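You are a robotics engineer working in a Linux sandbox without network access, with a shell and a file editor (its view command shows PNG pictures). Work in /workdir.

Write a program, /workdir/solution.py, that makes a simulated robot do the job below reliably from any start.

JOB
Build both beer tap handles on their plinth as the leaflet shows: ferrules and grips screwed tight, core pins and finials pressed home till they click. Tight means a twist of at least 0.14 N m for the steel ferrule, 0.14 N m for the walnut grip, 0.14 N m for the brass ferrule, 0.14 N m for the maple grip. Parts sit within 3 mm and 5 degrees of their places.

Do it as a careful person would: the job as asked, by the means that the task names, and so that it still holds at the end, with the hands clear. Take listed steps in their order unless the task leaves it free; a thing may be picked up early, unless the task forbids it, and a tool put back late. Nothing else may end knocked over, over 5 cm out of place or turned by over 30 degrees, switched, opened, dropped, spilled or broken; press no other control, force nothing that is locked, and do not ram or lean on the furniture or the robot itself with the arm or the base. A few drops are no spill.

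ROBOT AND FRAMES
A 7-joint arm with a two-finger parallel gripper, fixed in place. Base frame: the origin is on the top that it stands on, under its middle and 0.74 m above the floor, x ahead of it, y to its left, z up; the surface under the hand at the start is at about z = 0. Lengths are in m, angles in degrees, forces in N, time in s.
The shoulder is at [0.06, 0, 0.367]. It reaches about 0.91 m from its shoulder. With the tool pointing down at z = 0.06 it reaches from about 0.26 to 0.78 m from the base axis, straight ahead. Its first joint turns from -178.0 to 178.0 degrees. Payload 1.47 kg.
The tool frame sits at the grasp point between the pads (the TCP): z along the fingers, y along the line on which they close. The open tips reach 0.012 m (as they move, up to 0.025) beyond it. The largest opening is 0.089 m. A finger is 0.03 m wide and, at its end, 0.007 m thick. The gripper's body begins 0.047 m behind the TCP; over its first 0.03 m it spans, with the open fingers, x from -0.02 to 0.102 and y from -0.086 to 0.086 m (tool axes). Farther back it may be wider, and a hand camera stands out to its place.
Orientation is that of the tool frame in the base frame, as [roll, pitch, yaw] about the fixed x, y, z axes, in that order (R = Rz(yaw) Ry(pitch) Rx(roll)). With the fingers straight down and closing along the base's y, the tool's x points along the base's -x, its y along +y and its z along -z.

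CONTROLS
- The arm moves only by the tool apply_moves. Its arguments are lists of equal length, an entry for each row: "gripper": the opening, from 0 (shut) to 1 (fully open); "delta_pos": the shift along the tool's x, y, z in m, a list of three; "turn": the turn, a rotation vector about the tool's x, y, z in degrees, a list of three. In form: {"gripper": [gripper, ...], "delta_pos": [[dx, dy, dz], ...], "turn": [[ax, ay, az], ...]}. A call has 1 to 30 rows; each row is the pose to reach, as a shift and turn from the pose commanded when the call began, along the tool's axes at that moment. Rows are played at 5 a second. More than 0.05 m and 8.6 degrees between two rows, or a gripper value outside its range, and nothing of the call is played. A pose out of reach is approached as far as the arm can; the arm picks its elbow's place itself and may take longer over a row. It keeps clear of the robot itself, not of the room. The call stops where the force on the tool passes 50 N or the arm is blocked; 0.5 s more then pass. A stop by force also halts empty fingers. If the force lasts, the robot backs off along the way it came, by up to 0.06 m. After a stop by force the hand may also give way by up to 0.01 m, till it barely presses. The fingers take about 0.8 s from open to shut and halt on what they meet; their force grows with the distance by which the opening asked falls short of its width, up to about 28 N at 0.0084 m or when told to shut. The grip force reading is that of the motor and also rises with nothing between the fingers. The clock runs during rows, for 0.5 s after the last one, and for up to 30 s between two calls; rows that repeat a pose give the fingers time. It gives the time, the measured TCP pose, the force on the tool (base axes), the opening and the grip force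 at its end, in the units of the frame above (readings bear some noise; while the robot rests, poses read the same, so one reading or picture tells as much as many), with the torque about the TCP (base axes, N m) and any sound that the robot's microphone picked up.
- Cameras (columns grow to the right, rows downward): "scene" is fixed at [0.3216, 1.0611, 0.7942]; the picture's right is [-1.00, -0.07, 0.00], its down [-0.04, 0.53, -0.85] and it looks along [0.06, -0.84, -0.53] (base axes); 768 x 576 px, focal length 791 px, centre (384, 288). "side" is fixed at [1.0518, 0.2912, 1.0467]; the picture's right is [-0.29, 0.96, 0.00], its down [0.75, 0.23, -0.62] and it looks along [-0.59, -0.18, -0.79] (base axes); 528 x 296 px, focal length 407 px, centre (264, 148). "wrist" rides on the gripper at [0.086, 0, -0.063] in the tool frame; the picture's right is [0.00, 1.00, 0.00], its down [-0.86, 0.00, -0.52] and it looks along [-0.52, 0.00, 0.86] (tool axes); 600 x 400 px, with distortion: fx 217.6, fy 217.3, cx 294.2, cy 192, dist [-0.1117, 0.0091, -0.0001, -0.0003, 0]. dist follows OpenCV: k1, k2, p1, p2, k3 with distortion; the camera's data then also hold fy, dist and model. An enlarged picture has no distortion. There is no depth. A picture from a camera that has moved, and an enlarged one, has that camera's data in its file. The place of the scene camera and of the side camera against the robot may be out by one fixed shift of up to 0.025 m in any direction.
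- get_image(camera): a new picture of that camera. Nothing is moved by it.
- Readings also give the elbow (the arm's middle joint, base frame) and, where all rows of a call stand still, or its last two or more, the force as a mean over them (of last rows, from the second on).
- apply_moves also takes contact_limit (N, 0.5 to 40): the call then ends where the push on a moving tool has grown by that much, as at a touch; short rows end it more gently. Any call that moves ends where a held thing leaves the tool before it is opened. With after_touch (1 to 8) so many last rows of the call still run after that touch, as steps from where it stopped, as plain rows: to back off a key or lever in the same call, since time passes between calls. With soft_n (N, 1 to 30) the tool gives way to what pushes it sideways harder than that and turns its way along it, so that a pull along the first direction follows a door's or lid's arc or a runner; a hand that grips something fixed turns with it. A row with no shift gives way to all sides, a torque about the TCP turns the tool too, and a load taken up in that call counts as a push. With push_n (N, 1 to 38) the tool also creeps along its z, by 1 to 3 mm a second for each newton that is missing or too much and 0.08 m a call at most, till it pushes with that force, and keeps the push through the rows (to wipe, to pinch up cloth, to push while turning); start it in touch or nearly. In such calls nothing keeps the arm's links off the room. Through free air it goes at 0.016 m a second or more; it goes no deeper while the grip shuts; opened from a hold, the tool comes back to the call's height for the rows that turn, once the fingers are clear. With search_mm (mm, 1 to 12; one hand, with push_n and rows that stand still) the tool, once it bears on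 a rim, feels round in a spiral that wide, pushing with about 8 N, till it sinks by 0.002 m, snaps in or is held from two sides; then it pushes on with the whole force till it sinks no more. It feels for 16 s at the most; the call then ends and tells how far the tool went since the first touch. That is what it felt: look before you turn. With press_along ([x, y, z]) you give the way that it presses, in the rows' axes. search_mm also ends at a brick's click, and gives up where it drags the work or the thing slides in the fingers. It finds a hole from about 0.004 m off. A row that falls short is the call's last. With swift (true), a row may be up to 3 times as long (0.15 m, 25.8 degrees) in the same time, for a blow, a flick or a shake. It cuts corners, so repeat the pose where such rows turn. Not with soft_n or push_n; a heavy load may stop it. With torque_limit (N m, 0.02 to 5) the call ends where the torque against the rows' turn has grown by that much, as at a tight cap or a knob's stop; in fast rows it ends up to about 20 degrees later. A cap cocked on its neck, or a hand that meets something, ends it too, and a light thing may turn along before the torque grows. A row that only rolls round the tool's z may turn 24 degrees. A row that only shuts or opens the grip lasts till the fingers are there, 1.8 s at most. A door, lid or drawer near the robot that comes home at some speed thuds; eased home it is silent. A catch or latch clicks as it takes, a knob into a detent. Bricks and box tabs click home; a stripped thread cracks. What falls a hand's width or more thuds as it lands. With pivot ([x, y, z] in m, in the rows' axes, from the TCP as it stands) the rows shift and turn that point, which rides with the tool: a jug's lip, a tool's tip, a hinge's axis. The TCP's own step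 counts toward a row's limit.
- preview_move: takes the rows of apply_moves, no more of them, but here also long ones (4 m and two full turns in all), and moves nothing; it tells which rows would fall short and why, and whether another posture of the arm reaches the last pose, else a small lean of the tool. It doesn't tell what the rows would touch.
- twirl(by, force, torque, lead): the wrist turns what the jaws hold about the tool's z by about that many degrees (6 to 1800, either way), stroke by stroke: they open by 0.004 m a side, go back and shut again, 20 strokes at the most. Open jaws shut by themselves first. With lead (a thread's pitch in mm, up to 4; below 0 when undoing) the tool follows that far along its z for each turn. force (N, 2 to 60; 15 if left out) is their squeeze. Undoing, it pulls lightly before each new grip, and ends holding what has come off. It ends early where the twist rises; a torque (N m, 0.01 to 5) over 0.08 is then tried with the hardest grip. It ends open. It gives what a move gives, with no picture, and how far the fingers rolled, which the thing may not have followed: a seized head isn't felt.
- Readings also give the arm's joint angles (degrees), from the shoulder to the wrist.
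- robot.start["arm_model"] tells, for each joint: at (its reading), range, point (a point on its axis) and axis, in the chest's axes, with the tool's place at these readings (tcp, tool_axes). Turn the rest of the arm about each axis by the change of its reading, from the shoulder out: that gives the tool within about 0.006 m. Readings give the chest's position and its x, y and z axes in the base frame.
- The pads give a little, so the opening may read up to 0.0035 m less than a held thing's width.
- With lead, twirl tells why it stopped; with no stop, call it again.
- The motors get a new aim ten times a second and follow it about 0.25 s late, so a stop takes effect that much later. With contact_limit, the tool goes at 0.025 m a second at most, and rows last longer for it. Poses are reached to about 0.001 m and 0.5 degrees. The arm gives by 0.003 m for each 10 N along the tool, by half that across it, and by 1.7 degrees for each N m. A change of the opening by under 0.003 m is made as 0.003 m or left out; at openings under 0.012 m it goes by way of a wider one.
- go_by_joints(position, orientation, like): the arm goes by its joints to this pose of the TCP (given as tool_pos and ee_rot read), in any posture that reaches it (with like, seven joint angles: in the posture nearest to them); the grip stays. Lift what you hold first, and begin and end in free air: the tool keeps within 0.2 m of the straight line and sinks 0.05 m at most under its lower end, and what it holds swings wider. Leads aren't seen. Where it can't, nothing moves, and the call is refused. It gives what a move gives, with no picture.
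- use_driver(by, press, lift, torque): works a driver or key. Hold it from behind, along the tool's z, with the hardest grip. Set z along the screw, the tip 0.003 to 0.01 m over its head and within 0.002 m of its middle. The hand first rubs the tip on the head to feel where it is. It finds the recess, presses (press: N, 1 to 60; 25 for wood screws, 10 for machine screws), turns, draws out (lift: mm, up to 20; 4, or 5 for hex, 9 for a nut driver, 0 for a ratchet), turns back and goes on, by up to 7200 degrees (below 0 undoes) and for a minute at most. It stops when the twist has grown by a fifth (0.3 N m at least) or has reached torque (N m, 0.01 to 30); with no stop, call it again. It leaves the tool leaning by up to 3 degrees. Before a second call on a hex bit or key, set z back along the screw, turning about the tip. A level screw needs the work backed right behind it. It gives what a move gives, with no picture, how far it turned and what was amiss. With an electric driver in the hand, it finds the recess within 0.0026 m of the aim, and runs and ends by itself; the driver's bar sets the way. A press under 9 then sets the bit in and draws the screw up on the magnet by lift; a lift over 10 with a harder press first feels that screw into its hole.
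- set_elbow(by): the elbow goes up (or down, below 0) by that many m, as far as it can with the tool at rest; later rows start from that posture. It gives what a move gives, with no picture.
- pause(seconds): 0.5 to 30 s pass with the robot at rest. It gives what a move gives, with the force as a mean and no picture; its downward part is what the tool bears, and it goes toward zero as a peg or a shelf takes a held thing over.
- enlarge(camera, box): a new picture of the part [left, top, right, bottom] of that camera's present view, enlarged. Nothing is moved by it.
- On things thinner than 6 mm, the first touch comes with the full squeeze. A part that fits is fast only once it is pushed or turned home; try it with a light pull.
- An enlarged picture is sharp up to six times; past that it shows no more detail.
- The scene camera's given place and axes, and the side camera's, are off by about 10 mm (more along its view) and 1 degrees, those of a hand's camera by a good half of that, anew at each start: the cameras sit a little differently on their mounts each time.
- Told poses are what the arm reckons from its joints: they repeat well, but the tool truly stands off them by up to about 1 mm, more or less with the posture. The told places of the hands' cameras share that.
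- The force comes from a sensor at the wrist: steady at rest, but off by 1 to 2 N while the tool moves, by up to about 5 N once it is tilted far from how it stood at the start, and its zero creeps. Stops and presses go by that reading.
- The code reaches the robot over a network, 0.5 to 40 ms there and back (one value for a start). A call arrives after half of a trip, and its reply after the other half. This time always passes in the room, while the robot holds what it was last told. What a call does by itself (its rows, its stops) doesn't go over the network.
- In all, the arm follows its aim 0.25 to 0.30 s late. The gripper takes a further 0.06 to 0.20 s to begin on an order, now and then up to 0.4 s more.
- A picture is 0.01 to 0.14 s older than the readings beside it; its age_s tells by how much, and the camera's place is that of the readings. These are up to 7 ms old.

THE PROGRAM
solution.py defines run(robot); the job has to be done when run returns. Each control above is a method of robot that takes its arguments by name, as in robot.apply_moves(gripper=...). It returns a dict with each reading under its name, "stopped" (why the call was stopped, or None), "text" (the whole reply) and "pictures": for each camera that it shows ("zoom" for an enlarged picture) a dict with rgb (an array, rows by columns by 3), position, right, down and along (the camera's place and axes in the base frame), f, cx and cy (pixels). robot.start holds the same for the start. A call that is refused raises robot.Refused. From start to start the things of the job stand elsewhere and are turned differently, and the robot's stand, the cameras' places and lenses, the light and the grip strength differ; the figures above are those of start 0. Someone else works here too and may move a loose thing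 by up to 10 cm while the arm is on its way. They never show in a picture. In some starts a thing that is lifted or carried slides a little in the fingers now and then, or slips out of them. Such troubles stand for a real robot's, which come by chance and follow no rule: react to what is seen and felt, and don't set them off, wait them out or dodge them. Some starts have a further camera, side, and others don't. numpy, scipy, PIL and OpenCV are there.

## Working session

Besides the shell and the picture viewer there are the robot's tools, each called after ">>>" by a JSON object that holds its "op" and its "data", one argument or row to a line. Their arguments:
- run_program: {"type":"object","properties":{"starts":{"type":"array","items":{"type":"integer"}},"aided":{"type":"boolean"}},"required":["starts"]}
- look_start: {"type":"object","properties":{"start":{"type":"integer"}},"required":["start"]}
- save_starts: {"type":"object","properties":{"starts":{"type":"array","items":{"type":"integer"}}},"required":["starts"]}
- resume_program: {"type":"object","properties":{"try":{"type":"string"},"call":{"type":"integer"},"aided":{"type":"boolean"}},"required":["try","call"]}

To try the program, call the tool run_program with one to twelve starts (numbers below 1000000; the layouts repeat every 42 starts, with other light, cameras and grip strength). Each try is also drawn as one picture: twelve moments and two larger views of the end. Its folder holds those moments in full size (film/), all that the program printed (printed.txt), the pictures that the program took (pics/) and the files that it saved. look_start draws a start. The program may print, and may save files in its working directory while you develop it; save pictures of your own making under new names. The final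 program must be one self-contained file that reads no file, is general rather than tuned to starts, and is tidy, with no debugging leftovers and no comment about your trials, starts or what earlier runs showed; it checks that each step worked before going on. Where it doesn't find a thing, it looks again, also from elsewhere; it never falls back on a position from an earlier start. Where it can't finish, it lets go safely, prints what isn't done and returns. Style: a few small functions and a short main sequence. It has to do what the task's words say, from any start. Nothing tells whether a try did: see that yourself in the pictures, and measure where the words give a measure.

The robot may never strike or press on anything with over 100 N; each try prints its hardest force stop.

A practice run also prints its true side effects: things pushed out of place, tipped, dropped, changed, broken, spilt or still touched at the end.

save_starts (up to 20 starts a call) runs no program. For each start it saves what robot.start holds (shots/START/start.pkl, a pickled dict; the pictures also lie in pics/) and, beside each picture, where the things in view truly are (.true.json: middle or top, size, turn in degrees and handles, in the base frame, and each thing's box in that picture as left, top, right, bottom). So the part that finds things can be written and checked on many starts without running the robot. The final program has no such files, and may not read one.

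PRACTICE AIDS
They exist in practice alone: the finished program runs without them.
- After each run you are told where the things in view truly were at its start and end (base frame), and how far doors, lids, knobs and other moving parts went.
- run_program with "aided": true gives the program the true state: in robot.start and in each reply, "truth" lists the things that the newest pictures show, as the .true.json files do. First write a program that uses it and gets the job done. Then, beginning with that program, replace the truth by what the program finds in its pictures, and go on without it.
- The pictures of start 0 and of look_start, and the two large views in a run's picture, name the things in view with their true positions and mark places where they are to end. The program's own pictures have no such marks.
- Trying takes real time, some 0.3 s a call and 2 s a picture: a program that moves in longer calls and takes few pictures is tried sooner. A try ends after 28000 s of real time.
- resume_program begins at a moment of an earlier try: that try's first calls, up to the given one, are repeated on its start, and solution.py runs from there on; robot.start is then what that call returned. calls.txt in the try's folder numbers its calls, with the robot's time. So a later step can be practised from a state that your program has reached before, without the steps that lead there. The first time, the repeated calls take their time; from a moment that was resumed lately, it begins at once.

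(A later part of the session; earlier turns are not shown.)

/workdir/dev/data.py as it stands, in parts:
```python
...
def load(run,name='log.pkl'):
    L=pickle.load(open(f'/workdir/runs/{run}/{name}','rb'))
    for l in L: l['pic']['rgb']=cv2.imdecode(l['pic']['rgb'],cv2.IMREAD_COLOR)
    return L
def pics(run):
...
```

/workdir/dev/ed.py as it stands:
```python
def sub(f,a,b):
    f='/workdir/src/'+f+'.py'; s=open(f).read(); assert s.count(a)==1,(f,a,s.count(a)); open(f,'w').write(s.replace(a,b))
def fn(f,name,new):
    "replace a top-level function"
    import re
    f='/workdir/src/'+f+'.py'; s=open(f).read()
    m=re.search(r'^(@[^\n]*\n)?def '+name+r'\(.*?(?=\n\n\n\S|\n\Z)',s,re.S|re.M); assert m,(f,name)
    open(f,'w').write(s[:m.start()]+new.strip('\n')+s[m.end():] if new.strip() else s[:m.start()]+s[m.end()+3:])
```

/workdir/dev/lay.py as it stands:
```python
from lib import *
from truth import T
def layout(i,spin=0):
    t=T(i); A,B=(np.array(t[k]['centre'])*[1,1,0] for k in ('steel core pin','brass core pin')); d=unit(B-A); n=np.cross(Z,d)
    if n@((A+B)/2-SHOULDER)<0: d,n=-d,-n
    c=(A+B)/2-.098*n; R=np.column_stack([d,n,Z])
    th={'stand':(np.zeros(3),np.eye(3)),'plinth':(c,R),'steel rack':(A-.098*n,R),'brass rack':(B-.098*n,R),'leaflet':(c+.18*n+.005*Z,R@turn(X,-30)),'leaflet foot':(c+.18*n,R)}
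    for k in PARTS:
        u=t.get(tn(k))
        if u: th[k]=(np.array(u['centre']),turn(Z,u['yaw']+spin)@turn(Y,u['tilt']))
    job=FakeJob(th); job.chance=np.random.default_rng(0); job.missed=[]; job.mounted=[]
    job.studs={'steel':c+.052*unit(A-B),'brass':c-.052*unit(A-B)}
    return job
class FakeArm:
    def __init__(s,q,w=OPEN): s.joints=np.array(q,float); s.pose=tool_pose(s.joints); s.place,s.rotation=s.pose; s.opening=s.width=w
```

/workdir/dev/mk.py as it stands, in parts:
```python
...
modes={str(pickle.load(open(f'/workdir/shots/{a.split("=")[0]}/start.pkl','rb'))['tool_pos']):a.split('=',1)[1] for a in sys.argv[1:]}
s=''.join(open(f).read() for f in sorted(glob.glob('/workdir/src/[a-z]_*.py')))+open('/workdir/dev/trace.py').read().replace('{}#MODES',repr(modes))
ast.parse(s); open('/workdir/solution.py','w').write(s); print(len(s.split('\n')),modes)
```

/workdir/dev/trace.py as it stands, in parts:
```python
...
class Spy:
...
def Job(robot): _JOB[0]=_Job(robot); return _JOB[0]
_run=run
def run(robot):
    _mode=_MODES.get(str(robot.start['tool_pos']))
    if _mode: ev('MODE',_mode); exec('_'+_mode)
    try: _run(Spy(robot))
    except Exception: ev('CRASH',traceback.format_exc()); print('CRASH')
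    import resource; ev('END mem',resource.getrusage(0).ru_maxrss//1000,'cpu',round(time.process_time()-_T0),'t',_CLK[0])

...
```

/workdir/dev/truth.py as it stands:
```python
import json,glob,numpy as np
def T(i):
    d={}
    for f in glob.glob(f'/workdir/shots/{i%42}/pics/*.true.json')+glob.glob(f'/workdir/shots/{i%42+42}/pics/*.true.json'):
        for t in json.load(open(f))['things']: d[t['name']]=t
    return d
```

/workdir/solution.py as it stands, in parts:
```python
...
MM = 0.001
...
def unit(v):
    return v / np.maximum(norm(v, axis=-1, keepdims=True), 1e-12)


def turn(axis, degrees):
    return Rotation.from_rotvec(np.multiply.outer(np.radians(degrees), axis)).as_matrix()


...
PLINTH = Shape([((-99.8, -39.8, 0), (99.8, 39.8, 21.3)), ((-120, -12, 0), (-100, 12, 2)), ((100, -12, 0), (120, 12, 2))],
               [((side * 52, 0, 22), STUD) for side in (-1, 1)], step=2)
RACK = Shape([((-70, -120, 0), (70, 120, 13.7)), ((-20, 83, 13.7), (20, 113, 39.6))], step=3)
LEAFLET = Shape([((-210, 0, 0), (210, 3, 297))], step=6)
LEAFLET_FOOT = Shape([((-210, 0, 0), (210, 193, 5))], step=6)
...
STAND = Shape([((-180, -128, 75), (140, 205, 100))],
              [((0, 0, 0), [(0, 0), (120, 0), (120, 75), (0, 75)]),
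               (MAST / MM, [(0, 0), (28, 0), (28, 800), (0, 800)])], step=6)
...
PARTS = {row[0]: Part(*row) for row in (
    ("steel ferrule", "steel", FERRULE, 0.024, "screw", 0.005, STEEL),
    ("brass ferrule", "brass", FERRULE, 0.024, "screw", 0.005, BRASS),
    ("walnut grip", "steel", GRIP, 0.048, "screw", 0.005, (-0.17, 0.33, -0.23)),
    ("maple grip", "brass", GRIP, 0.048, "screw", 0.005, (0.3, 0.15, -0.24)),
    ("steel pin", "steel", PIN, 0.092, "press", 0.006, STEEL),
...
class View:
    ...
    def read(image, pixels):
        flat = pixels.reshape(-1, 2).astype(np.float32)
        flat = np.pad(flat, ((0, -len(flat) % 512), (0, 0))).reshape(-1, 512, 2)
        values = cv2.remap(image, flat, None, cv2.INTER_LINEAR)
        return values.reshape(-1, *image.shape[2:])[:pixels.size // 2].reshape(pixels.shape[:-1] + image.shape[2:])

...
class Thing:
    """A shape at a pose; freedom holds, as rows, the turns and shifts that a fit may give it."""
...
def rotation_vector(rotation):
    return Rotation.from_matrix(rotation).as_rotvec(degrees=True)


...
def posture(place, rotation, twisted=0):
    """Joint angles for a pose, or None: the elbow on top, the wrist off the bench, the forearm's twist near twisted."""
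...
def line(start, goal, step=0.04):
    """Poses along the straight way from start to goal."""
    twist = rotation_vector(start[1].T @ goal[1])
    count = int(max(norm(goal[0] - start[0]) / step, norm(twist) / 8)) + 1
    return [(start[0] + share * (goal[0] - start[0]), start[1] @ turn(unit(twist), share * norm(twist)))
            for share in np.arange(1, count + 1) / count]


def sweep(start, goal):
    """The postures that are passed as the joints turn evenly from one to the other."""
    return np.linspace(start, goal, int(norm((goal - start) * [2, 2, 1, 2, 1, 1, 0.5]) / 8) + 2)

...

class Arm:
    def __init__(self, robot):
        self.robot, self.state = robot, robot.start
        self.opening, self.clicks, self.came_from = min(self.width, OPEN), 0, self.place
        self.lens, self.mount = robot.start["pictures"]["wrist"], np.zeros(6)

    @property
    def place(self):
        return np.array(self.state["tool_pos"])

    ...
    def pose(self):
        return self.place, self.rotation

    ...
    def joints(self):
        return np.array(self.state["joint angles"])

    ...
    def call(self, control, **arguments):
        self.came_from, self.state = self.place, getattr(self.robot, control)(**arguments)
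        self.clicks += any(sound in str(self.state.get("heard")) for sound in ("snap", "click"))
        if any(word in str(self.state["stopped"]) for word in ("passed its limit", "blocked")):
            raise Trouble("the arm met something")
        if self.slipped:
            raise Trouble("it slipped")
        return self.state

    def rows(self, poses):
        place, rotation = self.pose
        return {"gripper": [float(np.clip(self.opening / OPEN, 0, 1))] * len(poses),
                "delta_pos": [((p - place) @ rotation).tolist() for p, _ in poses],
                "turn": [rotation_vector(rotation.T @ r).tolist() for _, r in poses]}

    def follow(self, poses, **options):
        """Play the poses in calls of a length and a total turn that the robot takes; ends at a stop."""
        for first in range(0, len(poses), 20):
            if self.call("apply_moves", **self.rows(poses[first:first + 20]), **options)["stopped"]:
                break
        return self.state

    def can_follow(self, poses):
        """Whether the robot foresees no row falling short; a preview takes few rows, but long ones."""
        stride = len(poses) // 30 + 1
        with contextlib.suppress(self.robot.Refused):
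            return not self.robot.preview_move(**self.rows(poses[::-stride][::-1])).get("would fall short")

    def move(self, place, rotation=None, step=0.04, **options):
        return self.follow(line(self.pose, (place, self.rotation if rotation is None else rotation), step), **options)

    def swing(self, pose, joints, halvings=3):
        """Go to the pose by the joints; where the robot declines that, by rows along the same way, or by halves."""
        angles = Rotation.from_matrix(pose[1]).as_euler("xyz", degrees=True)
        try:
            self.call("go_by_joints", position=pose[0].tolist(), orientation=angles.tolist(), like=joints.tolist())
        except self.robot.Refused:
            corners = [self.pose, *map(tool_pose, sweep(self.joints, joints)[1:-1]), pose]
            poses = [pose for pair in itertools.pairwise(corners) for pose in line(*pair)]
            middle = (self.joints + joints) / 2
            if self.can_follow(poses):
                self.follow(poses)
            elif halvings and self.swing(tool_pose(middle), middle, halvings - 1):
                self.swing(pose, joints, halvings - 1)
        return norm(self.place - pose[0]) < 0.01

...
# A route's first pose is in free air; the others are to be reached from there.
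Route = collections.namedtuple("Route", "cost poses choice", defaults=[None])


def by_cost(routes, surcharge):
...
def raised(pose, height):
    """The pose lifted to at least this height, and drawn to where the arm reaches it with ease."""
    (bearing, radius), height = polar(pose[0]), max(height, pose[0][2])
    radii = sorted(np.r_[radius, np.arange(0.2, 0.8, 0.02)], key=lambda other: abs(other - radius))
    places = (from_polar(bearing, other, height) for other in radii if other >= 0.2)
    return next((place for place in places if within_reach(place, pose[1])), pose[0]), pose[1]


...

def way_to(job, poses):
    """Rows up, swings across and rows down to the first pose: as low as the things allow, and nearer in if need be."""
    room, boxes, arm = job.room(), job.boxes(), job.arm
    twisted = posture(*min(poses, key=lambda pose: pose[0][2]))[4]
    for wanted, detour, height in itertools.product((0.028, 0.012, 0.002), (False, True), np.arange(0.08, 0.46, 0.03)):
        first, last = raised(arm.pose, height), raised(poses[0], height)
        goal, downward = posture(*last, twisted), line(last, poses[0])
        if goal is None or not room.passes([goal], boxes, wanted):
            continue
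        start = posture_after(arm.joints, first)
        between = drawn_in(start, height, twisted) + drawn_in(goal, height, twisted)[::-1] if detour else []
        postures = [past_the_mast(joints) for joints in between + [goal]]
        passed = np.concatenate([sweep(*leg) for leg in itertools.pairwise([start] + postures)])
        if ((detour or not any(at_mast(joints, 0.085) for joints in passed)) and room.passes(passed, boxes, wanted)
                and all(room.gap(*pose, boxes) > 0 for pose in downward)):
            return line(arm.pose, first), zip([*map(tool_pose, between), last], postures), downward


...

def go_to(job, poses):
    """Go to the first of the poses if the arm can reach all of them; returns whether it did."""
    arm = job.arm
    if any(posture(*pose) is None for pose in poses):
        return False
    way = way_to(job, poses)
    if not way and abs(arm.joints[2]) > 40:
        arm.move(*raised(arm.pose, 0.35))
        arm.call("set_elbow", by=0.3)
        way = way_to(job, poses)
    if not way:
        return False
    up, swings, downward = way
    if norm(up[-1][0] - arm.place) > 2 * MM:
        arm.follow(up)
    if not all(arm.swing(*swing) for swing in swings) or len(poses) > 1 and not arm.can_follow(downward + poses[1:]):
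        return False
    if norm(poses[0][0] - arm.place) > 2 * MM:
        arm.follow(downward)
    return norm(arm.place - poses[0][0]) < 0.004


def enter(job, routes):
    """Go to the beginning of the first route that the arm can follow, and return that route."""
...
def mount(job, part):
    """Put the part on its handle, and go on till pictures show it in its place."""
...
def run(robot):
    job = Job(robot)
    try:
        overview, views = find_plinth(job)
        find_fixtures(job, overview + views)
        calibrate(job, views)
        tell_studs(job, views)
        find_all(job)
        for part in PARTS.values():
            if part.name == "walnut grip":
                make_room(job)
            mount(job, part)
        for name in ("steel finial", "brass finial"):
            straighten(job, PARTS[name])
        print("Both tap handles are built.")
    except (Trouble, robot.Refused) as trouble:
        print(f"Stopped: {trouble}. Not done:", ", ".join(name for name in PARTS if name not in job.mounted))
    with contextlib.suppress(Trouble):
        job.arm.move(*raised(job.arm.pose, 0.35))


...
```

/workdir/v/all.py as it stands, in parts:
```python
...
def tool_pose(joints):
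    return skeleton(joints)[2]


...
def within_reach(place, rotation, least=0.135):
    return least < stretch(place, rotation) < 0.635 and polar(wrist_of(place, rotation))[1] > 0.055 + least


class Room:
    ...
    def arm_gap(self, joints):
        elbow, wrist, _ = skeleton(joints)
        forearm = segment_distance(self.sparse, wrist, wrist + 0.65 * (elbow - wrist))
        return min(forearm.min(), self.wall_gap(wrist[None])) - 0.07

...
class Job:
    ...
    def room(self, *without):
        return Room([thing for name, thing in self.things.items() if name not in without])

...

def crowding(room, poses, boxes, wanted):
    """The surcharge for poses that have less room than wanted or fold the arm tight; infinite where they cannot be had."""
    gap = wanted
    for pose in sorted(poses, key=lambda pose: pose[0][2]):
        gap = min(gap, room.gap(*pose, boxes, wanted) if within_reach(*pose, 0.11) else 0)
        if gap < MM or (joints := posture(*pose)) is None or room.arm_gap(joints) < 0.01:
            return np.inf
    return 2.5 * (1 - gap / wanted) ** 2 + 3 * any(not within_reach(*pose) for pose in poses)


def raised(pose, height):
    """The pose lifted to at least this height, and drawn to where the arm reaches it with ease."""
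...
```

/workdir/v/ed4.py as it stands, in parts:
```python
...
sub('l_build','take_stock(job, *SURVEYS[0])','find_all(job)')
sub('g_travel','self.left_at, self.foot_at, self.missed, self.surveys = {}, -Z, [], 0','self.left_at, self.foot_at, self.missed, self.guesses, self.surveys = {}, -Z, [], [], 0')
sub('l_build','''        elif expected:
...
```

View /workdir/v/a.png

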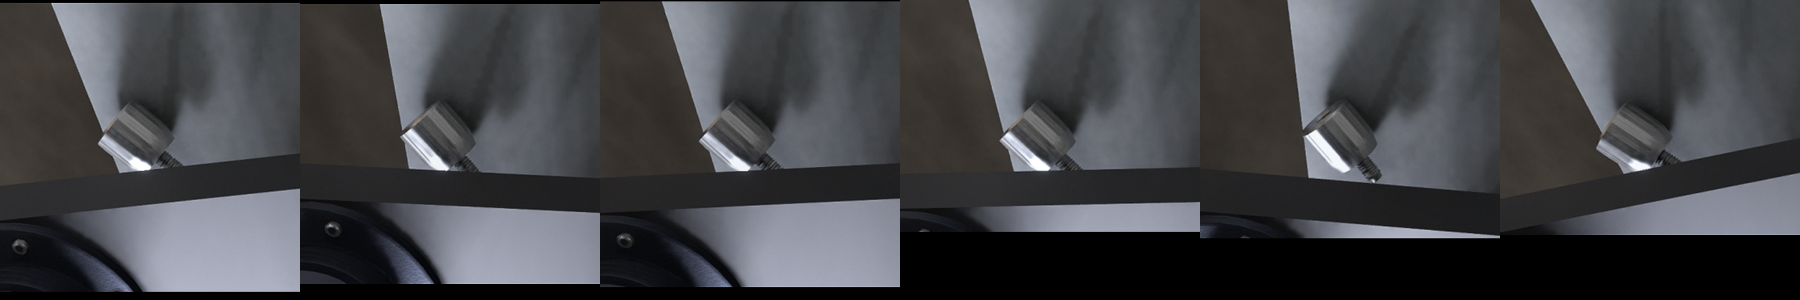

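```bash
cd /workdir && cat > v/ed5.py <<'E'
import sys; sys.path.insert(0,'dev')
from ed import *
sub('e_arm','''        """Play the poses in calls of a length and a total turn that the robot takes; ends at a stop."""
        for first in range(0, len(poses), 20):
            if self.call("apply_moves", **self.rows(poses[first:first + 20]), **options)["stopped"]:
                break
''','''        """Play the poses in calls of a length and a total turn that the robot takes; ends at a stop or short of a pose."""
        for first in range(0, len(poses), 20):
            batch = poses[first:first + 20]
            if self.call("apply_moves", **self.rows(batch), **options)["stopped"] or not alike(self.pose, batch[-1], 0.008, 4):
                break
''')
sub('e_arm','''turn(unit(twist), share * norm(twist)))
            for share in np.arange(1, count + 1) / count]
''','''turn(unit(twist), share * norm(twist)))
            for share in np.arange(1, count + 1) / count]


def alike(a, b, apart=0.06, degrees=20):
    return norm(a[0] - b[0]) < apart and norm(rotation_vector(a[1].T @ b[1])) < degrees
''')
fn('g_travel','alike','')
sub('e_arm','''        """Go to the pose by the joints; where the robot declines that, by rows along the same way, or by halves."""
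        angles = Rotation.from_matrix(pose[1]).as_euler("xyz", degrees=True)
        try:
            self.call("go_by_joints", position=pose[0].tolist(), orientation=angles.tolist(), like=joints.tolist())
        except self.robot.Refused:
''','''        """Go to the pose by the joints; where the robot declines that, by rows along the same way, or by halves."""
        angles = Rotation.from_matrix(pose[1]).as_euler("xyz", degrees=True)
        try:
            self.call("go_by_joints", position=pose[0].tolist(), orientation=angles.tolist(), like=joints.tolist())
        except Declined:
''')
sub('e_arm','''            if self.can_follow(poses):
                self.follow(poses)''','''            if abs(joints - self.joints)[2] < 45 and self.can_follow(poses):
                self.follow(poses)''')
sub('e_arm','''class Arm:
''','''class Declined(Trouble):
    """The robot did not take a call, and nothing has moved."""


class Arm:
''')
sub('e_arm','''        self.came_from, self.state = self.place, getattr(self.robot, control)(**arguments)
''','''        try:
            self.came_from, self.state = self.place, getattr(self.robot, control)(**arguments)
        except self.robot.Refused as refusal:
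            raise Declined(str(refusal)) from refusal
''')
sub('g_travel','''def way_to(job, poses):
    """Rows up, swings across and rows down to the first pose: as low as the things allow, and nearer in if need be."""''','''def way_to(job, poses, rise=True):
    """Rows up, swings across and rows down to the first pose: as low as the things allow, and nearer in if need be."""''')
sub('g_travel','first, last = raised(arm.pose, height), raised(poses[0], height)','first, last = raised(arm.pose, height) if rise else arm.pose, raised(poses[0], height)')
sub('g_travel','return line(arm.pose, first), zip([*map(tool_pose, between), last], postures), downward','return Way(line(arm.pose, first), start, zip([*map(tool_pose, between), last], postures), downward)')
sub('g_travel','''Route = collections.namedtuple("Route", "cost poses choice", defaults=[None])
''','''Route = collections.namedtuple("Route", "cost poses choice", defaults=[None])
Way = collections.namedtuple("Way", "up posture swings down")
''')
fn('g_travel','go_to','''
def go_to(job, poses):
    """Go to the first of the poses if the arm can reach all of them; returns whether it did."""
    arm = job.arm
    if any(posture(*pose) is None for pose in poses):
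        return False
    way = way_to(job, poses)
    if not way and abs(arm.joints[2]) > 40:
        arm.move(*raised(arm.pose, 0.35))
        arm.call("set_elbow", by=0.3)
        way = way_to(job, poses)
    if way and not alike(arm.pose, way.up[-1], 2 * MM):
        arm.follow(way.up)
        if abs(arm.joints - way.posture).max() > 20:  # In rows the arm picks its elbow's place itself.
            way = way_to(job, poses, rise=False)
    if not way or not all(arm.swing(*swing) for swing in way.swings):
        return False
    if len(poses) > 1 and not arm.can_follow(way.down + poses[1:]):
        return False
    if not alike(arm.pose, poses[0], 2 * MM):
        arm.follow(way.down)
    return alike(arm.pose, poses[0], 0.004)
''')
sub('l_build','except (Trouble, robot.Refused) as trouble:','except (Trouble, robot.Refused) as trouble:')
s=open('dev/trace.py').read()
s=s.replace("    try: _run(Spy(robot))\n","    try: (_resume if _RESUME else _run)(Spy(robot))\n")
s+='''
_RESUME=None#RESUME
def _resume(robot):
    robot.start=dict(robot.start,pictures=robot.r.get_image(camera='wrist')['pictures']); l=pickle.loads(_RESUME)[str(robot.start['tool_pos'])]; job=Job(robot); job.arm.mount[:]=l['mount']
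    sh={'stand':STAND,'plinth':PLINTH,'steel rack':RACK,'brass rack':RACK,'leaflet':LEAFLET,'leaflet foot':LEAFLET_FOOT}
    job.things={n:Thing(n,sh[n] if n in sh else PARTS[n].shape,*v) for n,v in l['things'].items()}; job.grey,job.studs,job.mounted=l['grey'],l['studs'],l['mounted']
    todo=[p for p in PARTS.values() if p.name not in job.mounted]
    if l['things'].get(todo[0].name) is not None and l['things'][todo[0].name][0][2]>.04 and 'pin' not in todo[0].name: job.mounted.append(todo.pop(0).name)
    try:
        for p in todo[:l['count']]: mount(job,p)
    except Trouble as e: print('Stopped',e)
'''
open('dev/trace.py','w').write(s)
open('dev/rs.py','w').write('''"python3 dev/rs.py RUN:CALL:COUNT ... : solution.py for resume_program at an enlarge call"
import sys,glob,pickle,ast
D={}
for a in sys.argv[1:]:
    run,n,count=a.split(':')
    with open(f'/workdir/runs/{run}/pics.pkl','rb') as f:
        while (l:=pickle.load(f))['n']<int(n): pass
    print(l['n'],l['tag'],l['mounted'][-1:],l['state']); l.pop('pic'); l.pop('truth'); l['count']=int(count); D[str(l['state']['tool_pos'])]=l
s=''.join(open(f).read() for f in sorted(glob.glob('/workdir/src/[a-z]_*.py')))+open('/workdir/dev/trace.py').read().replace('None#RESUME',repr(pickle.dumps(D)))
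ast.parse(s); open('/workdir/solution.py','w').write(s)
''')
E
python3 v/ed5.py; grep -n "DONE barrel" -B4 -A8 runs/030_start4/log.txt | cut -c1-220; sed -n 755,765p runs/030_start4/calls.txt
```

```text
810-758 enlarge seen_on_handle
811-759 seen_on_handle/look go_by_joints  [1, -11, 0, 126, 0, 70, 0] t 1601.8 [0.4545, 0.0063, 0.3376] [180.0, 5.1, 0.9] F [0.3, 0.9, -0.2] Tz -0.01 q [2, -11, -1, 126, 0, 70, 0] w 0.0543 | 
812-760 enlarge seen_on_handle
813-## on handle off [ 0.4  0.  -0.2] barrel at [381.6 -52.8 142.8] tilt 0 sc 0.78 m 0.78 err [-0.4  0.2 -0.2] tt 0
814:## DONE barrel t=1601.8
815-761 take go_by_joints  [-7, -48, 0, 177, -1, 51, -30] t 1605.4 [0.267, -0.0254, 0.2001] [-179.8, -0.2, 23.9] F [0.1, 0.4, 0.1] Tz -0.02 q [-6, -48, -1, 177, -1, 51, -31] w 0.0543 | 
816-763 take mv4   t 1606.8 [0.2674, -0.026, 0.0746] [180.0, 0.5, 24.0] F [-0.2, 0.7, 0.3] Tz -0.01 q [-9, -2, 1, 179, -4, 3, -28] w 0.0573 | 
817-## grasp hop cone cost 0.2 fits 1 pitch 0 w 41+16 tilt 0 side 0 roll 31 in hand [0. 0. 9.]
818-764 enlarge take/still_there
819-765 take/close_on mv1   t 1607.8 [0.2672, -0.026, 0.0745] [179.9, 0.3, 24.0] F [0.0, 0.8, 0.2] Tz -0.02 q [-10, -2, 1, 180, -5, 2, -28] w 0.0573 | 
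820-766 take/close_on mv15 {'contact_limit': 4}  t 1611.4 [0.2676, -0.0246, 0.03] [179.8, -0.1, 24.0] F [0.3, 0.6, 0.0] Tz -0.02 q [18, 24, -36, 172, -51, -18, 9] w 0.0573 | 
821-767 take/close_on mv1   t 1613.2 [0.2677, -0.0247, 0.0301] [179.8, -0.2, 24.0] F [0.7, 0.4, 1.3] Tz -0.03 q [18, 24, -36, 172, -51, -18, 9] w 0.0399 | 
822-768 take mv5   t 1615.2 [0.2672, -0.0266, 0.1045] [-179.6, 0.0, 23.9] F [0.0, 0.4, -0.5] Tz -0.02 q [51, 19, -73, 157, -133, -25, 91] w 0.0399 | 
755 1601.9 s enlarge
756 1605.4 s go_by_joints
757 1605.4 s preview_move
758 1606.8 s apply_moves
759 1606.9 s enlarge
760 1607.8 s apply_moves
761 1611.4 s apply_moves
762 1613.2 s apply_moves
763 1615.2 s apply_moves
764 1618.0 s apply_moves
765 1618.1 s preview_move
```

```bash
cd /workdir && python3 dev/rs.py 030_start4:760:1
```

```text
760 seen_on_handle ['black collar'] {'tool_pos': [0.4545, 0.0063, 0.3376], 'ee_rot': [180.0, 5.1, 0.9], 'grip_width': 0.0543}
```

>>> {"op": "resume_program", "data": {
  "try": "030_start4",
  "call": 755,
  "aided": true
}}

```text
start 4: the program ran to its end; ended at 1594 s after 1 calls; force stops 0; side effects: none; picture: runs/031_start4/film.png
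truly, at the start (base frame, m): red collar middle [0.419, 0.107, 0.019], turned -165.0 degrees; white collar middle [0.344, 0.049, 0.006], turned -84.0 degrees; wooden barrel middle [0.339, -0.219, 0.021], turned 41.0 degrees; black collar middle [0.148, -0.387, 0.017], turned 99.0 degrees; blue collar middle [0.465, -0.103, 0.006], turned 61.0 degrees; wooden hop cone middle [0.267, -0.026, 0.021], turned -45.0 degrees; steel ferrule middle [0.614, 0.023, 0.027], turned -20.0 degrees; walnut grip middle [0.482, 0.053, 0.029], turned -41.0 degrees; steel core pin middle [0.569, 0.003, 0.063], turned 45.0 degrees; steel finial middle [0.617, 0.107, 0.015], turned 6.0 degrees; brass ferrule middle [0.41, 0.003, 0.013], turned -155.0 degrees; maple grip middle [0.066, -0.316, 0.015], turned 166.0 degrees; brass core pin middle [0.211, -0.344, 0.063], turned 33.0 degrees; brass finial middle [0.079, -0.208, 0.028], turned 33.0 degrees; barrel handle rack middle [0.5, 0.073, 0.02], turned -135.0 degrees; tap handle leaflet middle [0.542, -0.266, 0.133], turned -137.0 degrees
truly, at the end (base frame, m): red collar middle [0.382, -0.053, 0.116], turned 174.0 degrees; white collar middle [0.344, 0.049, 0.006], turned -84.0 degrees; wooden barrel middle [0.382, -0.053, 0.143], turned 67.0 degrees; black collar middle [0.308, -0.127, 0.116], turned -153.0 degrees; blue collar middle [0.465, -0.103, 0.006], turned 61.0 degrees; wooden hop cone middle [0.267, -0.026, 0.021], turned -45.0 degrees; steel ferrule middle [0.381, -0.053, 0.043], turned 131.0 degrees; walnut grip middle [0.381, -0.053, 0.079], turned 65.0 degrees; steel core pin middle [0.382, -0.053, 0.142], turned 36.0 degrees; steel finial middle [0.617, 0.107, 0.015], turned 6.0 degrees; brass ferrule middle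 [0.308, -0.127, 0.043], turned -79.0 degrees; maple grip middle [0.308, -0.127, 0.079], turned 165.0 degrees; brass core pin middle [0.308, -0.126, 0.147], turned 74.0 degrees; brass finial middle [0.079, -0.208, 0.028], turned 33.0 degrees; barrel handle rack middle [0.5, 0.073, 0.02], turned -135.0 degrees; tap handle leaflet middle [0.542, -0.266, 0.133], turned -137.0 degrees
CRASH
```

```bash
cd /workdir; cat runs/031_start4/events.txt | cut -c1-220; cat runs/031_start4/calls.txt | tail -3; ls runs | tail -3
```

```text
0 CRASH Traceback (most recent call last):
  File "solution.py", line 1742, in run
    try: (_resume if _RESUME else _run)(Spy(robot))
         ~~~~~~~~~~~~~~~~~~~~~~~~~~~~~~^^^^^^^^^^^^
  File "solution.py", line 1791, in _resume
    robot.start=dict(robot.start,pictures=robot.r.get_image(camera='wrist')['pictures']); l=pickle.loads(_RESUME)[str(robot.start['tool_pos'])]; job=Job(robot); job.arm.mount[:]=l['mount']
                                                                                            ~~~~~~~~~~~~~~~~~~~~~^^^^^^^^^^^^^^^^^^^^^^^^^^^^^^
KeyError: '[0.4539, 0.0062, 0.3378]'

0 END mem 99 cpu 1 t 0
754 1594.0 s go_by_joints
755 1594.0 s enlarge
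756 1594.1 s get_image
030_start7
030_start8
031_start4
```

```bash
cd /workdir && python3 - <<'E'
s=open('dev/trace.py').read()
s=s.replace("l=pickle.loads(_RESUME)[str(robot.start['tool_pos'])]","l=min(pickle.loads(_RESUME).values(),key=lambda l:norm(np.subtract(l['state']['tool_pos'],robot.start['tool_pos'])))")
open('dev/trace.py','w').write(s)
E
python3 dev/rs.py 030_start4:760:1
```

```text
760 seen_on_handle ['black collar'] {'tool_pos': [0.4545, 0.0063, 0.3376], 'ee_rot': [180.0, 5.1, 0.9], 'grip_width': 0.0543}
```

>>> {"op": "resume_program", "data": {
  "try": "030_start4",
  "call": 755,
  "aided": true
}}

```text
start 4: the program ran to its end; ended at 1632 s after 26 calls; force stops 0; side effects: none; picture: runs/032_start4/film.png
truly, at the start (base frame, m): red collar middle [0.419, 0.107, 0.019], turned -165.0 degrees; white collar middle [0.344, 0.049, 0.006], turned -84.0 degrees; wooden barrel middle [0.339, -0.219, 0.021], turned 41.0 degrees; black collar middle [0.148, -0.387, 0.017], turned 99.0 degrees; blue collar middle [0.465, -0.103, 0.006], turned 61.0 degrees; wooden hop cone middle [0.267, -0.026, 0.021], turned -45.0 degrees; steel ferrule middle [0.614, 0.023, 0.027], turned -20.0 degrees; walnut grip middle [0.482, 0.053, 0.029], turned -41.0 degrees; steel core pin middle [0.569, 0.003, 0.063], turned 45.0 degrees; steel finial middle [0.617, 0.107, 0.015], turned 6.0 degrees; brass ferrule middle [0.41, 0.003, 0.013], turned -155.0 degrees; maple grip middle [0.066, -0.316, 0.015], turned 166.0 degrees; brass core pin middle [0.211, -0.344, 0.063], turned 33.0 degrees; brass finial middle [0.079, -0.208, 0.028], turned 33.0 degrees; barrel handle rack middle [0.5, 0.073, 0.02], turned -135.0 degrees; tap handle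 leaflet middle [0.542, -0.266, 0.133], turned -137.0 degrees
truly, at the end (base frame, m): red collar middle [0.382, -0.053, 0.116], turned 174.0 degrees; white collar middle [0.344, 0.049, 0.006], turned -84.0 degrees; wooden barrel middle [0.382, -0.053, 0.143], turned 67.0 degrees; black collar middle [0.308, -0.127, 0.116], turned -153.0 degrees; blue collar middle [0.465, -0.103, 0.006], turned 61.0 degrees; wooden hop cone middle [0.307, -0.126, 0.143], turned -97.0 degrees; steel ferrule middle [0.381, -0.053, 0.043], turned 131.0 degrees; walnut grip middle [0.381, -0.053, 0.079], turned 65.0 degrees; steel core pin middle [0.382, -0.053, 0.142], turned 36.0 degrees; steel finial middle [0.617, 0.107, 0.015], turned 6.0 degrees; brass ferrule middle [0.308, -0.127, 0.043], turned -79.0 degrees; maple grip middle [0.308, -0.127, 0.079], turned 165.0 degrees; brass core pin middle [0.308, -0.126, 0.147], turned 74.0 degrees; brass finial middle [0.079, -0.208, 0.028], turned 33.0 degrees; hop handle rack middle [0.157, -0.262, 0.02], turned -147.0 degrees; tap handle leaflet middle [0.542, -0.266, 0.133], turned -137.0 degrees
```

```bash
cd /workdir; cut -c1-235 runs/032_start4/log.txt | head -24; sed -n '/grasp steel pin/,/DONE steel pin/p' runs/030_start4/events.txt | cut -c1-200;  sed -n '/grasp brass ferrule/,+3p' runs/030_start4/events.txt | cut -c1-200 | head; grep -n "inspect.*brass ferrule at" runs/030_start4/events.txt | cut -c1-200
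```

```text
1 take go_by_joints  [-7, -48, 0, 177, -1, 51, -30] t 1597.5 [0.2678, -0.0247, 0.2002] [-179.9, -0.1, 23.9] F [0.1, 0.9, 0.1] Tz -0.02 q [-6, -48, -1, 177, 0, 51, -30] w 0.054 | 
3 take mv4   t 1598.9 [0.2664, -0.0256, 0.0746] [179.9, 0.3, 24.0] F [0.1, 0.7, 0.3] Tz -0.04 q [-7, -2, -4, 180, -10, 2, -24] w 0.0573 | 
## grasp hop cone cost 0.2 fits 1 pitch 0 w 41+16 tilt 0 side 0 roll 31 in hand [0. 0. 9.]
4 enlarge take/still_there
5 take/close_on mv1   t 1599.9 [0.2664, -0.0256, 0.0747] [179.8, 0.1, 24.0] F [0.2, 0.5, 0.3] Tz -0.02 q [-7, -2, -4, 180, -10, 2, -24] w 0.0573 | 
6 take/close_on mv16 {'contact_limit': 4}  t 1603.7 [0.2676, -0.0256, 0.0298] [-180.0, 0.1, 24.1] F [0.1, 0.6, -0.1] Tz -0.02 q [3, 19, -15, 175, -20, -15, -17] w 0.0573 | 
7 take/close_on mv1   t 1604.9 [0.2673, -0.0256, 0.0299] [-180.0, 0.1, 24.1] F [-0.1, 0.7, -0.3] Tz -0.02 q [3, 19, -15, 175, -20, -15, -17] w 0.0399 | 
8 take mv5   t 1606.7 [0.2675, -0.0254, 0.1042] [179.9, 0.0, 24.0] F [0.0, 0.9, 0.5] Tz -0.02 q [-11, -15, 8, 181, 8, 14, -35] w 0.0399 | 
9 seat mv4   t 1608.4 [0.2673, -0.0259, 0.2592] [-179.8, -0.1, 24.0] F [0.0, 0.8, -0.5] Tz -0.03 q [-16, -56, 8, 170, 8, 66, -38] w 0.0399 | 
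10 seat go_by_joints  [-27, -35, 0, 159, 0, 55, 0] t 1609.9 [0.3074, -0.1267, 0.2608] [-179.9, 0.0, -27.0] F [0.2, 0.9, 0.2] Tz -0.02 q [-26, -35, -1, 159, 0, 56, 0] w 0.0399 | 
12 seat mv1   t 1610.8 [0.3069, -0.1253, 0.2493] [-179.9, 0.0, -26.8] F [0.0, 0.7, -0.3] Tz -0.03 q [-26, -34, -1, 161, 0, 53, 0] w 0.0399 | 
13 seat mv20 {'contact_limit': 3}  t 1615.4 [0.3085, -0.1257, 0.2208] [180.0, 0.0, -27.0] F [0.1, 0.6, 0.0] Tz -0.02 q [-26, -30, -1, 163, 0, 46, 1] w 0.0399 | 
14 seat mv5 {'contact_limit': 3}  t 1617.0 [0.3071, -0.1264, 0.2129] [180.0, 0.0, -27.1] F [0.1, 0.5, -0.1] Tz -0.02 q [-26, -29, -1, 164, -1, 44, 0] w 0.0399 | 
15 seat mv1   t 1617.8 [0.3072, -0.1264, 0.213] [180.0, 0.0, -27.0] F [0.1, 0.4, 0.0] Tz -0.02 q [-26, -29, -1, 164, -1, 45, 0] w 0.0399 | 
16 seat mv16 {'contact_limit': 4}  t 1621.5 [0.3072, -0.1261, 0.1524] [180.0, 0.0, -27.0] F [0.4, 0.8, 0.2] Tz -0.03 q [-26, -16, -1, 167, -1, 28, 0] w 0.0399 | 
## seated hop cone foot 122.2
17 let_go mv1   t 1622.5 [0.3072, -0.1261, 0.1523] [180.0, 0.0, -27.0] F [0.2, 0.6, 0.3] Tz -0.02 q [-26, -16, -1, 167, -1, 28, 0] w 0.0564 | 
18 let_go mv4   t 1623.9 [0.3072, -0.1254, 0.2129] [180.0, -0.1, -27.0] F [0.4, 0.6, -0.3] Tz -0.03 q [-26, -29, -1, 164, -1, 44, 1] w 0.0564 | 
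19 seen_on_handle/look mv1   t 1624.9 [0.3076, -0.1257, 0.2295] [180.0, -0.1, -27.1] F [-0.2, 0.6, -0.3] Tz -0.03 q [-26, -31, -1, 163, -1, 48, 1] w 0.0564 | 
20 seen_on_handle/look go_by_joints  [-24, -17, 0, 132, 0, 70, 0] t 1627.1 [0.3889, -0.1481, 0.3382] [179.9, 5.2, -24.5] F [0.3, 0.5, 0.0] Tz -0.02 q [-24, -17, 0, 132, 0, 71, 0] w 0.0564 | 
21 enlarge seen_on_handle
22 seen_on_handle/look go_by_joints  [12, -40, 0, 149, 0, 77, 0] t 1629.6 [0.3087, 0.0525, 0.3377] [179.9, 5.3, 12.0] F [0.1, 0.6, 0.1] Tz -0.02 q [12, -40, 0, 148, 0, 77, 0] w 0.0564 | 
23 enlarge seen_on_handle
24 seen_on_handle/look go_by_joints  [-54, -35, 0, 145, 0, 75, 0] t 1631.8 [0.2235, -0.2255, 0.3382] [179.9, 5.0, -54.0] F [0.1, 0.7, 0.0] Tz -0.01 q [-55, -35, 1, 145, 0, 75, 0] w 0.0564 | 
558 grasp steel pin cost 0.2 fits 1 pitch 0 w 10+16 tilt 0 side 0 roll -0 in hand [ 0.  0. 25.]
569 seated steel pin foot 102.1
590 pushed foot 93.1 clicks 1
599 on handle off [-2.8  0.7  1.6] steel pin at [378.5 -52.2 142.6] tilt 0 sc 0.50 m 0.64 err [-1.5  0.8  0.6] tt 2
606 pushed foot 93.4 clicks 1
615 on handle off [-3.   0.4  1.2] steel pin at [378.3 -52.4 142.2] tilt 0 sc 0.51 m 0.65 err [-1.7  0.6  0.2] tt 2
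615 DONE steel pin t=1360.9
325 grasp brass ferrule cost 8.9 fits 0 pitch 180 w 37+8 tilt 6 side -1 roll -153 in hand [ 8.  0. 21.]
336 set down [0.3671 0.3131 0.0139] tool [-180.0, -0.1, -14.8]
342 inspect brass ferrule: brass ferrule at [387.5 301.   21.5] tilt 0 sc 0.25 m 0.24 err [ 0.5 -7.   8.5] tt 90
388 inspect brass ferrule: brass ferrule at [386.9 308.2  12.7] tilt 90 sc 0.67 m 0.66 err [-0.1  0.2 -0.3] tt 90
391 grasp brass ferrule cost 2.8 fits 0 pitch 68 w 26+16 tilt -22 side 0 roll 32 in hand [ 4.  0. 20.]
403 set down [0.3885 0.3351 0.0211] tool [179.8, -55.3, 75.5]
409 inspect brass ferrule: brass ferrule at [388.1 332.   18.2] tilt 0 sc 0.69 m 0.67 err [ 0.1 -0.  -0.8] tt 0
412 grasp brass ferrule cost 0.4 fits 1 pitch 0 w 26+16 tilt 0 side 0 roll 3 in hand [ 0.  0. 11.]
10:112 inspect brass ferrule: brass ferrule at [410.1   2.5  11.9] tilt 89 sc 0.57 m 0.56 err [ 0.1 -0.5 -1.1] tt 90
33:275 inspect brass ferrule: brass ferrule at [428.8  -4.6  23.7] tilt 113 sc 0.24 m -0.49 err [ 16.8 -11.6  10.7] tt 90
34:323 inspect brass ferrule: brass ferrule at [412.4   5.8  13.8] tilt 89 sc 0.58 m 0.57 err [ 0.4 -1.2  0.8] tt 90
38:342 inspect brass ferrule: brass ferrule at [387.5 301.   21.5] tilt 0 sc 0.25 m 0.24 err [ 0.5 -7.   8.5] tt 90
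39:388 inspect brass ferrule: brass ferrule at [386.9 308.2  12.7] tilt 90 sc 0.67 m 0.66 err [-0.1  0.2 -0.3] tt 90
43:409 inspect brass ferrule: brass ferrule at [388.1 332.   18.2] tilt 0 sc 0.69 m 0.67 err [ 0.1 -0.  -0.8] tt 0
```

```bash
cd /workdir && cat > v/ed6.py <<'E'
import sys; sys.path.insert(0,'dev')
from ed import *
fn('g_travel','crowding','''
def crowding(room, poses, boxes, wanted):
    """The surcharge for poses that have less room than wanted or fold the arm tight; infinite where they cannot be had."""
    gap, fold = wanted, 172
    for pose in sorted(poses, key=lambda pose: pose[0][2]):
        gap = min(gap, room.gap(*pose, boxes, wanted) if within_reach(*pose, 0.11) else 0)
        if gap < MM or (joints := posture(*pose)) is None or room.arm_gap(joints) < 0.01:
            return np.inf
        fold = max(fold, joints[3])
    return 2.5 * (1 - gap / wanted) ** 2 + ((fold - 172) / 7) ** 2 + 2 * any(not within_reach(*pose) for pose in poses)
''')
s=open('dev/trace.py').read()
s=s.replace("    try:\n        for p in todo[:l['count']]","    if l.get('code'): exec(l['code'],globals(),{'job':job})\n    try:\n        for p in todo[:l['count']]")
open('dev/trace.py','w').write(s)
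s=open('dev/rs.py').read()
s=s.replace("l['count']=int(count);","l['count']=int(count); l['code']=__import__('os').environ.get('CODE');")
open('dev/rs.py','w').write(s)
E
python3 v/ed6.py
CODE='
a=job.arm; a.opening=.04
for q in ([102,39,-137,137,-154,-75,107],[150,-5,-167,126,-176,-12,155],[-110,35,130,135,150,-70,-100]):
    q=np.array(q,float); a.move(*raised(a.pose,.42))
    for w in np.linspace(a.joints,q,7)[1:]:
        p=tool_pose(w)
        if p[0][2]>.3: r=a.swing(p,w,1)
    ev("MODE flipped",a.joints,a.place)
    ev("MODE back",go_to(job,[(np.array([.3074,-.1267,.2608]),down(-27))]),a.joints)
' python3 dev/rs.py 030_start4:760:1
python3 - <<'E'
import sys; sys.path.insert(0,'/workdir/dev')
from lay import *
for q in ([102,39,-137,137,-154,-75,107],[150,-5,-167,126,-176,-12,155],[-110,35,130,135,150,-70,-100]):
    print([tool_pose(w)[0].round(2).tolist() for w in np.linspace([1,-20,0,120,0,75,0],q,7)[1:]])
E
```

```text
760 seen_on_handle ['black collar'] {'tool_pos': [0.4545, 0.0063, 0.3376], 'ee_rot': [180.0, 5.1, 0.9], 'grip_width': 0.0543}
[[0.55, -0.1, 0.39], [0.62, -0.14, 0.36], [0.63, -0.1, 0.32], [0.56, -0.05, 0.29], [0.43, -0.03, 0.29], [0.27, -0.03, 0.35]]
[[0.52, -0.1, 0.43], [0.58, -0.16, 0.43], [0.63, -0.15, 0.4], [0.64, -0.11, 0.35], [0.6, -0.09, 0.29], [0.52, -0.13, 0.25]]
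[[0.55, 0.1, 0.4], [0.62, 0.11, 0.37], [0.64, 0.05, 0.33], [0.58, -0.02, 0.3], [0.46, -0.05, 0.29], [0.3, -0.02, 0.33]]
```

```bash
cd /workdir && CODE='
a=job.arm; a.opening=.04
for q in ([137,39,-137,137,-154,-75,107],[172,-5,-167,126,-176,-12,155],[-70,35,130,135,150,-70,-100]):
    q=np.array(q,float); a.move(*raised(a.pose,.42)); w=np.array([38,-20,0,120,0,75,0.]); a.swing(tool_pose(w),w)
    for w in np.linspace(a.joints,q,7)[1:]: a.swing(tool_pose(w),w,1)
    ev("MODE flipped",a.joints,a.place)
    ev("MODE back",go_to(job,[(np.array([.3074,-.1267,.2608]),down(-27))]),a.joints)
' python3 dev/rs.py 030_start4:760:1
```

```text
760 seen_on_handle ['black collar'] {'tool_pos': [0.4545, 0.0063, 0.3376], 'ee_rot': [180.0, 5.1, 0.9], 'grip_width': 0.0543}
```

>>> {"op": "resume_program", "data": {
  "try": "030_start4",
  "call": 755,
  "aided": true
}}

```text
start 4: the program ran to its end; ended at 1684 s after 59 calls; force stops 0; side effects: none; picture: runs/033_start4/film.png
truly, at the start (base frame, m): red collar middle [0.419, 0.107, 0.019], turned -165.0 degrees; white collar middle [0.344, 0.049, 0.006], turned -84.0 degrees; wooden barrel middle [0.339, -0.219, 0.021], turned 41.0 degrees; black collar middle [0.148, -0.387, 0.017], turned 99.0 degrees; blue collar middle [0.465, -0.103, 0.006], turned 61.0 degrees; wooden hop cone middle [0.267, -0.026, 0.021], turned -45.0 degrees; steel ferrule middle [0.614, 0.023, 0.027], turned -20.0 degrees; walnut grip middle [0.482, 0.053, 0.029], turned -41.0 degrees; steel core pin middle [0.569, 0.003, 0.063], turned 45.0 degrees; steel finial middle [0.617, 0.107, 0.015], turned 6.0 degrees; brass ferrule middle [0.41, 0.003, 0.013], turned -155.0 degrees; maple grip middle [0.066, -0.316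, 0.015], turned 166.0 degrees; brass core pin middle [0.211, -0.344, 0.063], turned 33.0 degrees; brass finial middle [0.079, -0.208, 0.028], turned 33.0 degrees; barrel handle rack middle [0.5, 0.073, 0.02], turned -135.0 degrees; tap handle leaflet middle [0.542, -0.266, 0.133], turned -137.0 degrees
truly, at the end (base frame, m): red collar middle [0.382, -0.053, 0.116], turned 174.0 degrees; white collar middle [0.344, 0.049, 0.006], turned -84.0 degrees; wooden barrel middle [0.382, -0.053, 0.143], turned 67.0 degrees; black collar middle [0.308, -0.127, 0.116], turned -153.0 degrees; blue collar middle [0.465, -0.103, 0.006], turned 61.0 degrees; wooden hop cone middle [0.308, -0.126, 0.143], turned -97.0 degrees; steel ferrule middle [0.381, -0.053, 0.043], turned 131.0 degrees; walnut grip middle [0.381, -0.053, 0.079], turned 65.0 degrees; steel core pin middle [0.382, -0.053, 0.142], turned 36.0 degrees; steel finial middle [0.617, 0.107, 0.015], turned 6.0 degrees; brass ferrule middle [0.308, -0.127, 0.043], turned -79.0 degrees; maple grip middle [0.308, -0.127, 0.079], turned 165.0 degrees; brass core pin middle [0.308, -0.126, 0.147], turned 74.0 degrees; brass finial middle [0.079, -0.208, 0.028], turned 33.0 degrees; hop handle rack middle [0.157, -0.262, 0.02], turned -147.0 degrees; tap handle leaflet middle [0.542, -0.266, 0.133], turned -137.0 degrees
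```

```bash
cd /workdir && ls runs | tail -5 && grep -n "MODE" runs/033_start4/events.txt | head -20; tail -30 runs/033_start4/events.txt; wc -l src/*.py
```

```text
030_start7
030_start8
031_start4
032_start4
033_start4
1:10 MODE flipped [ 127.2   45.5 -134.   137.7 -149.1  -79.2   97.8] [0.2453 0.0956 0.353 ]
2:13 MODE back True [-26.9 -35.3  -0.2 159.7  -0.2  55.3   0. ]
3:21 MODE flipped [ 174.7   -4.8 -171.1  126.5 -170.   -11.7  148. ] [0.5325 0.0526 0.2464]
4:22 MODE back True [-26.4 -35.3  -0.7 159.6  -0.6  55.3   0.2]
5:30 MODE flipped [-65.8  38.2 128.8 135.6 147.1 -71.9 -95.8] [0.2619 0.1379 0.3342]
6:33 MODE back True [-26.7 -35.1  -0.4 159.6  -0.2  55.3   0.2]
10 MODE flipped [ 127.2   45.5 -134.   137.7 -149.1  -79.2   97.8] [0.2453 0.0956 0.353 ]
13 MODE back True [-26.9 -35.3  -0.2 159.7  -0.2  55.3   0. ]
21 MODE flipped [ 174.7   -4.8 -171.1  126.5 -170.   -11.7  148. ] [0.5325 0.0526 0.2464]
22 MODE back True [-26.4 -35.3  -0.7 159.6  -0.6  55.3   0.2]
30 MODE flipped [-65.8  38.2 128.8 135.6 147.1 -71.9 -95.8] [0.2619 0.1379 0.3342]
33 MODE back True [-26.7 -35.1  -0.4 159.6  -0.2  55.3   0.2]
36 grasp hop cone cost 0.6 fits 1 pitch -7 w 41+16 tilt -8 side 0 roll 31 in hand [-0.  0.  9.]
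49 seated hop cone foot 122.6
58 on handle off [0.1 0.3 0.5] hop cone at [ 307.6 -125.7  143.5] tilt 0 sc 0.61 m 0.58 err [-0.4  0.3  0.5] tt 0
58 DONE hop cone t=1683.7
58 END mem 167 cpu 2 t 1683.7
   63 src/a_head.py
  102 src/b_shape.py
   46 src/c_models.py
  181 src/d_view.py
  214 src/e_arm.py
   80 src/f_room.py
  158 src/g_travel.py
   95 src/h_find.py
  173 src/i_parts.py
   83 src/j_stock.py
  191 src/k_grasp.py
  268 src/l_build.py
 1654 total
```

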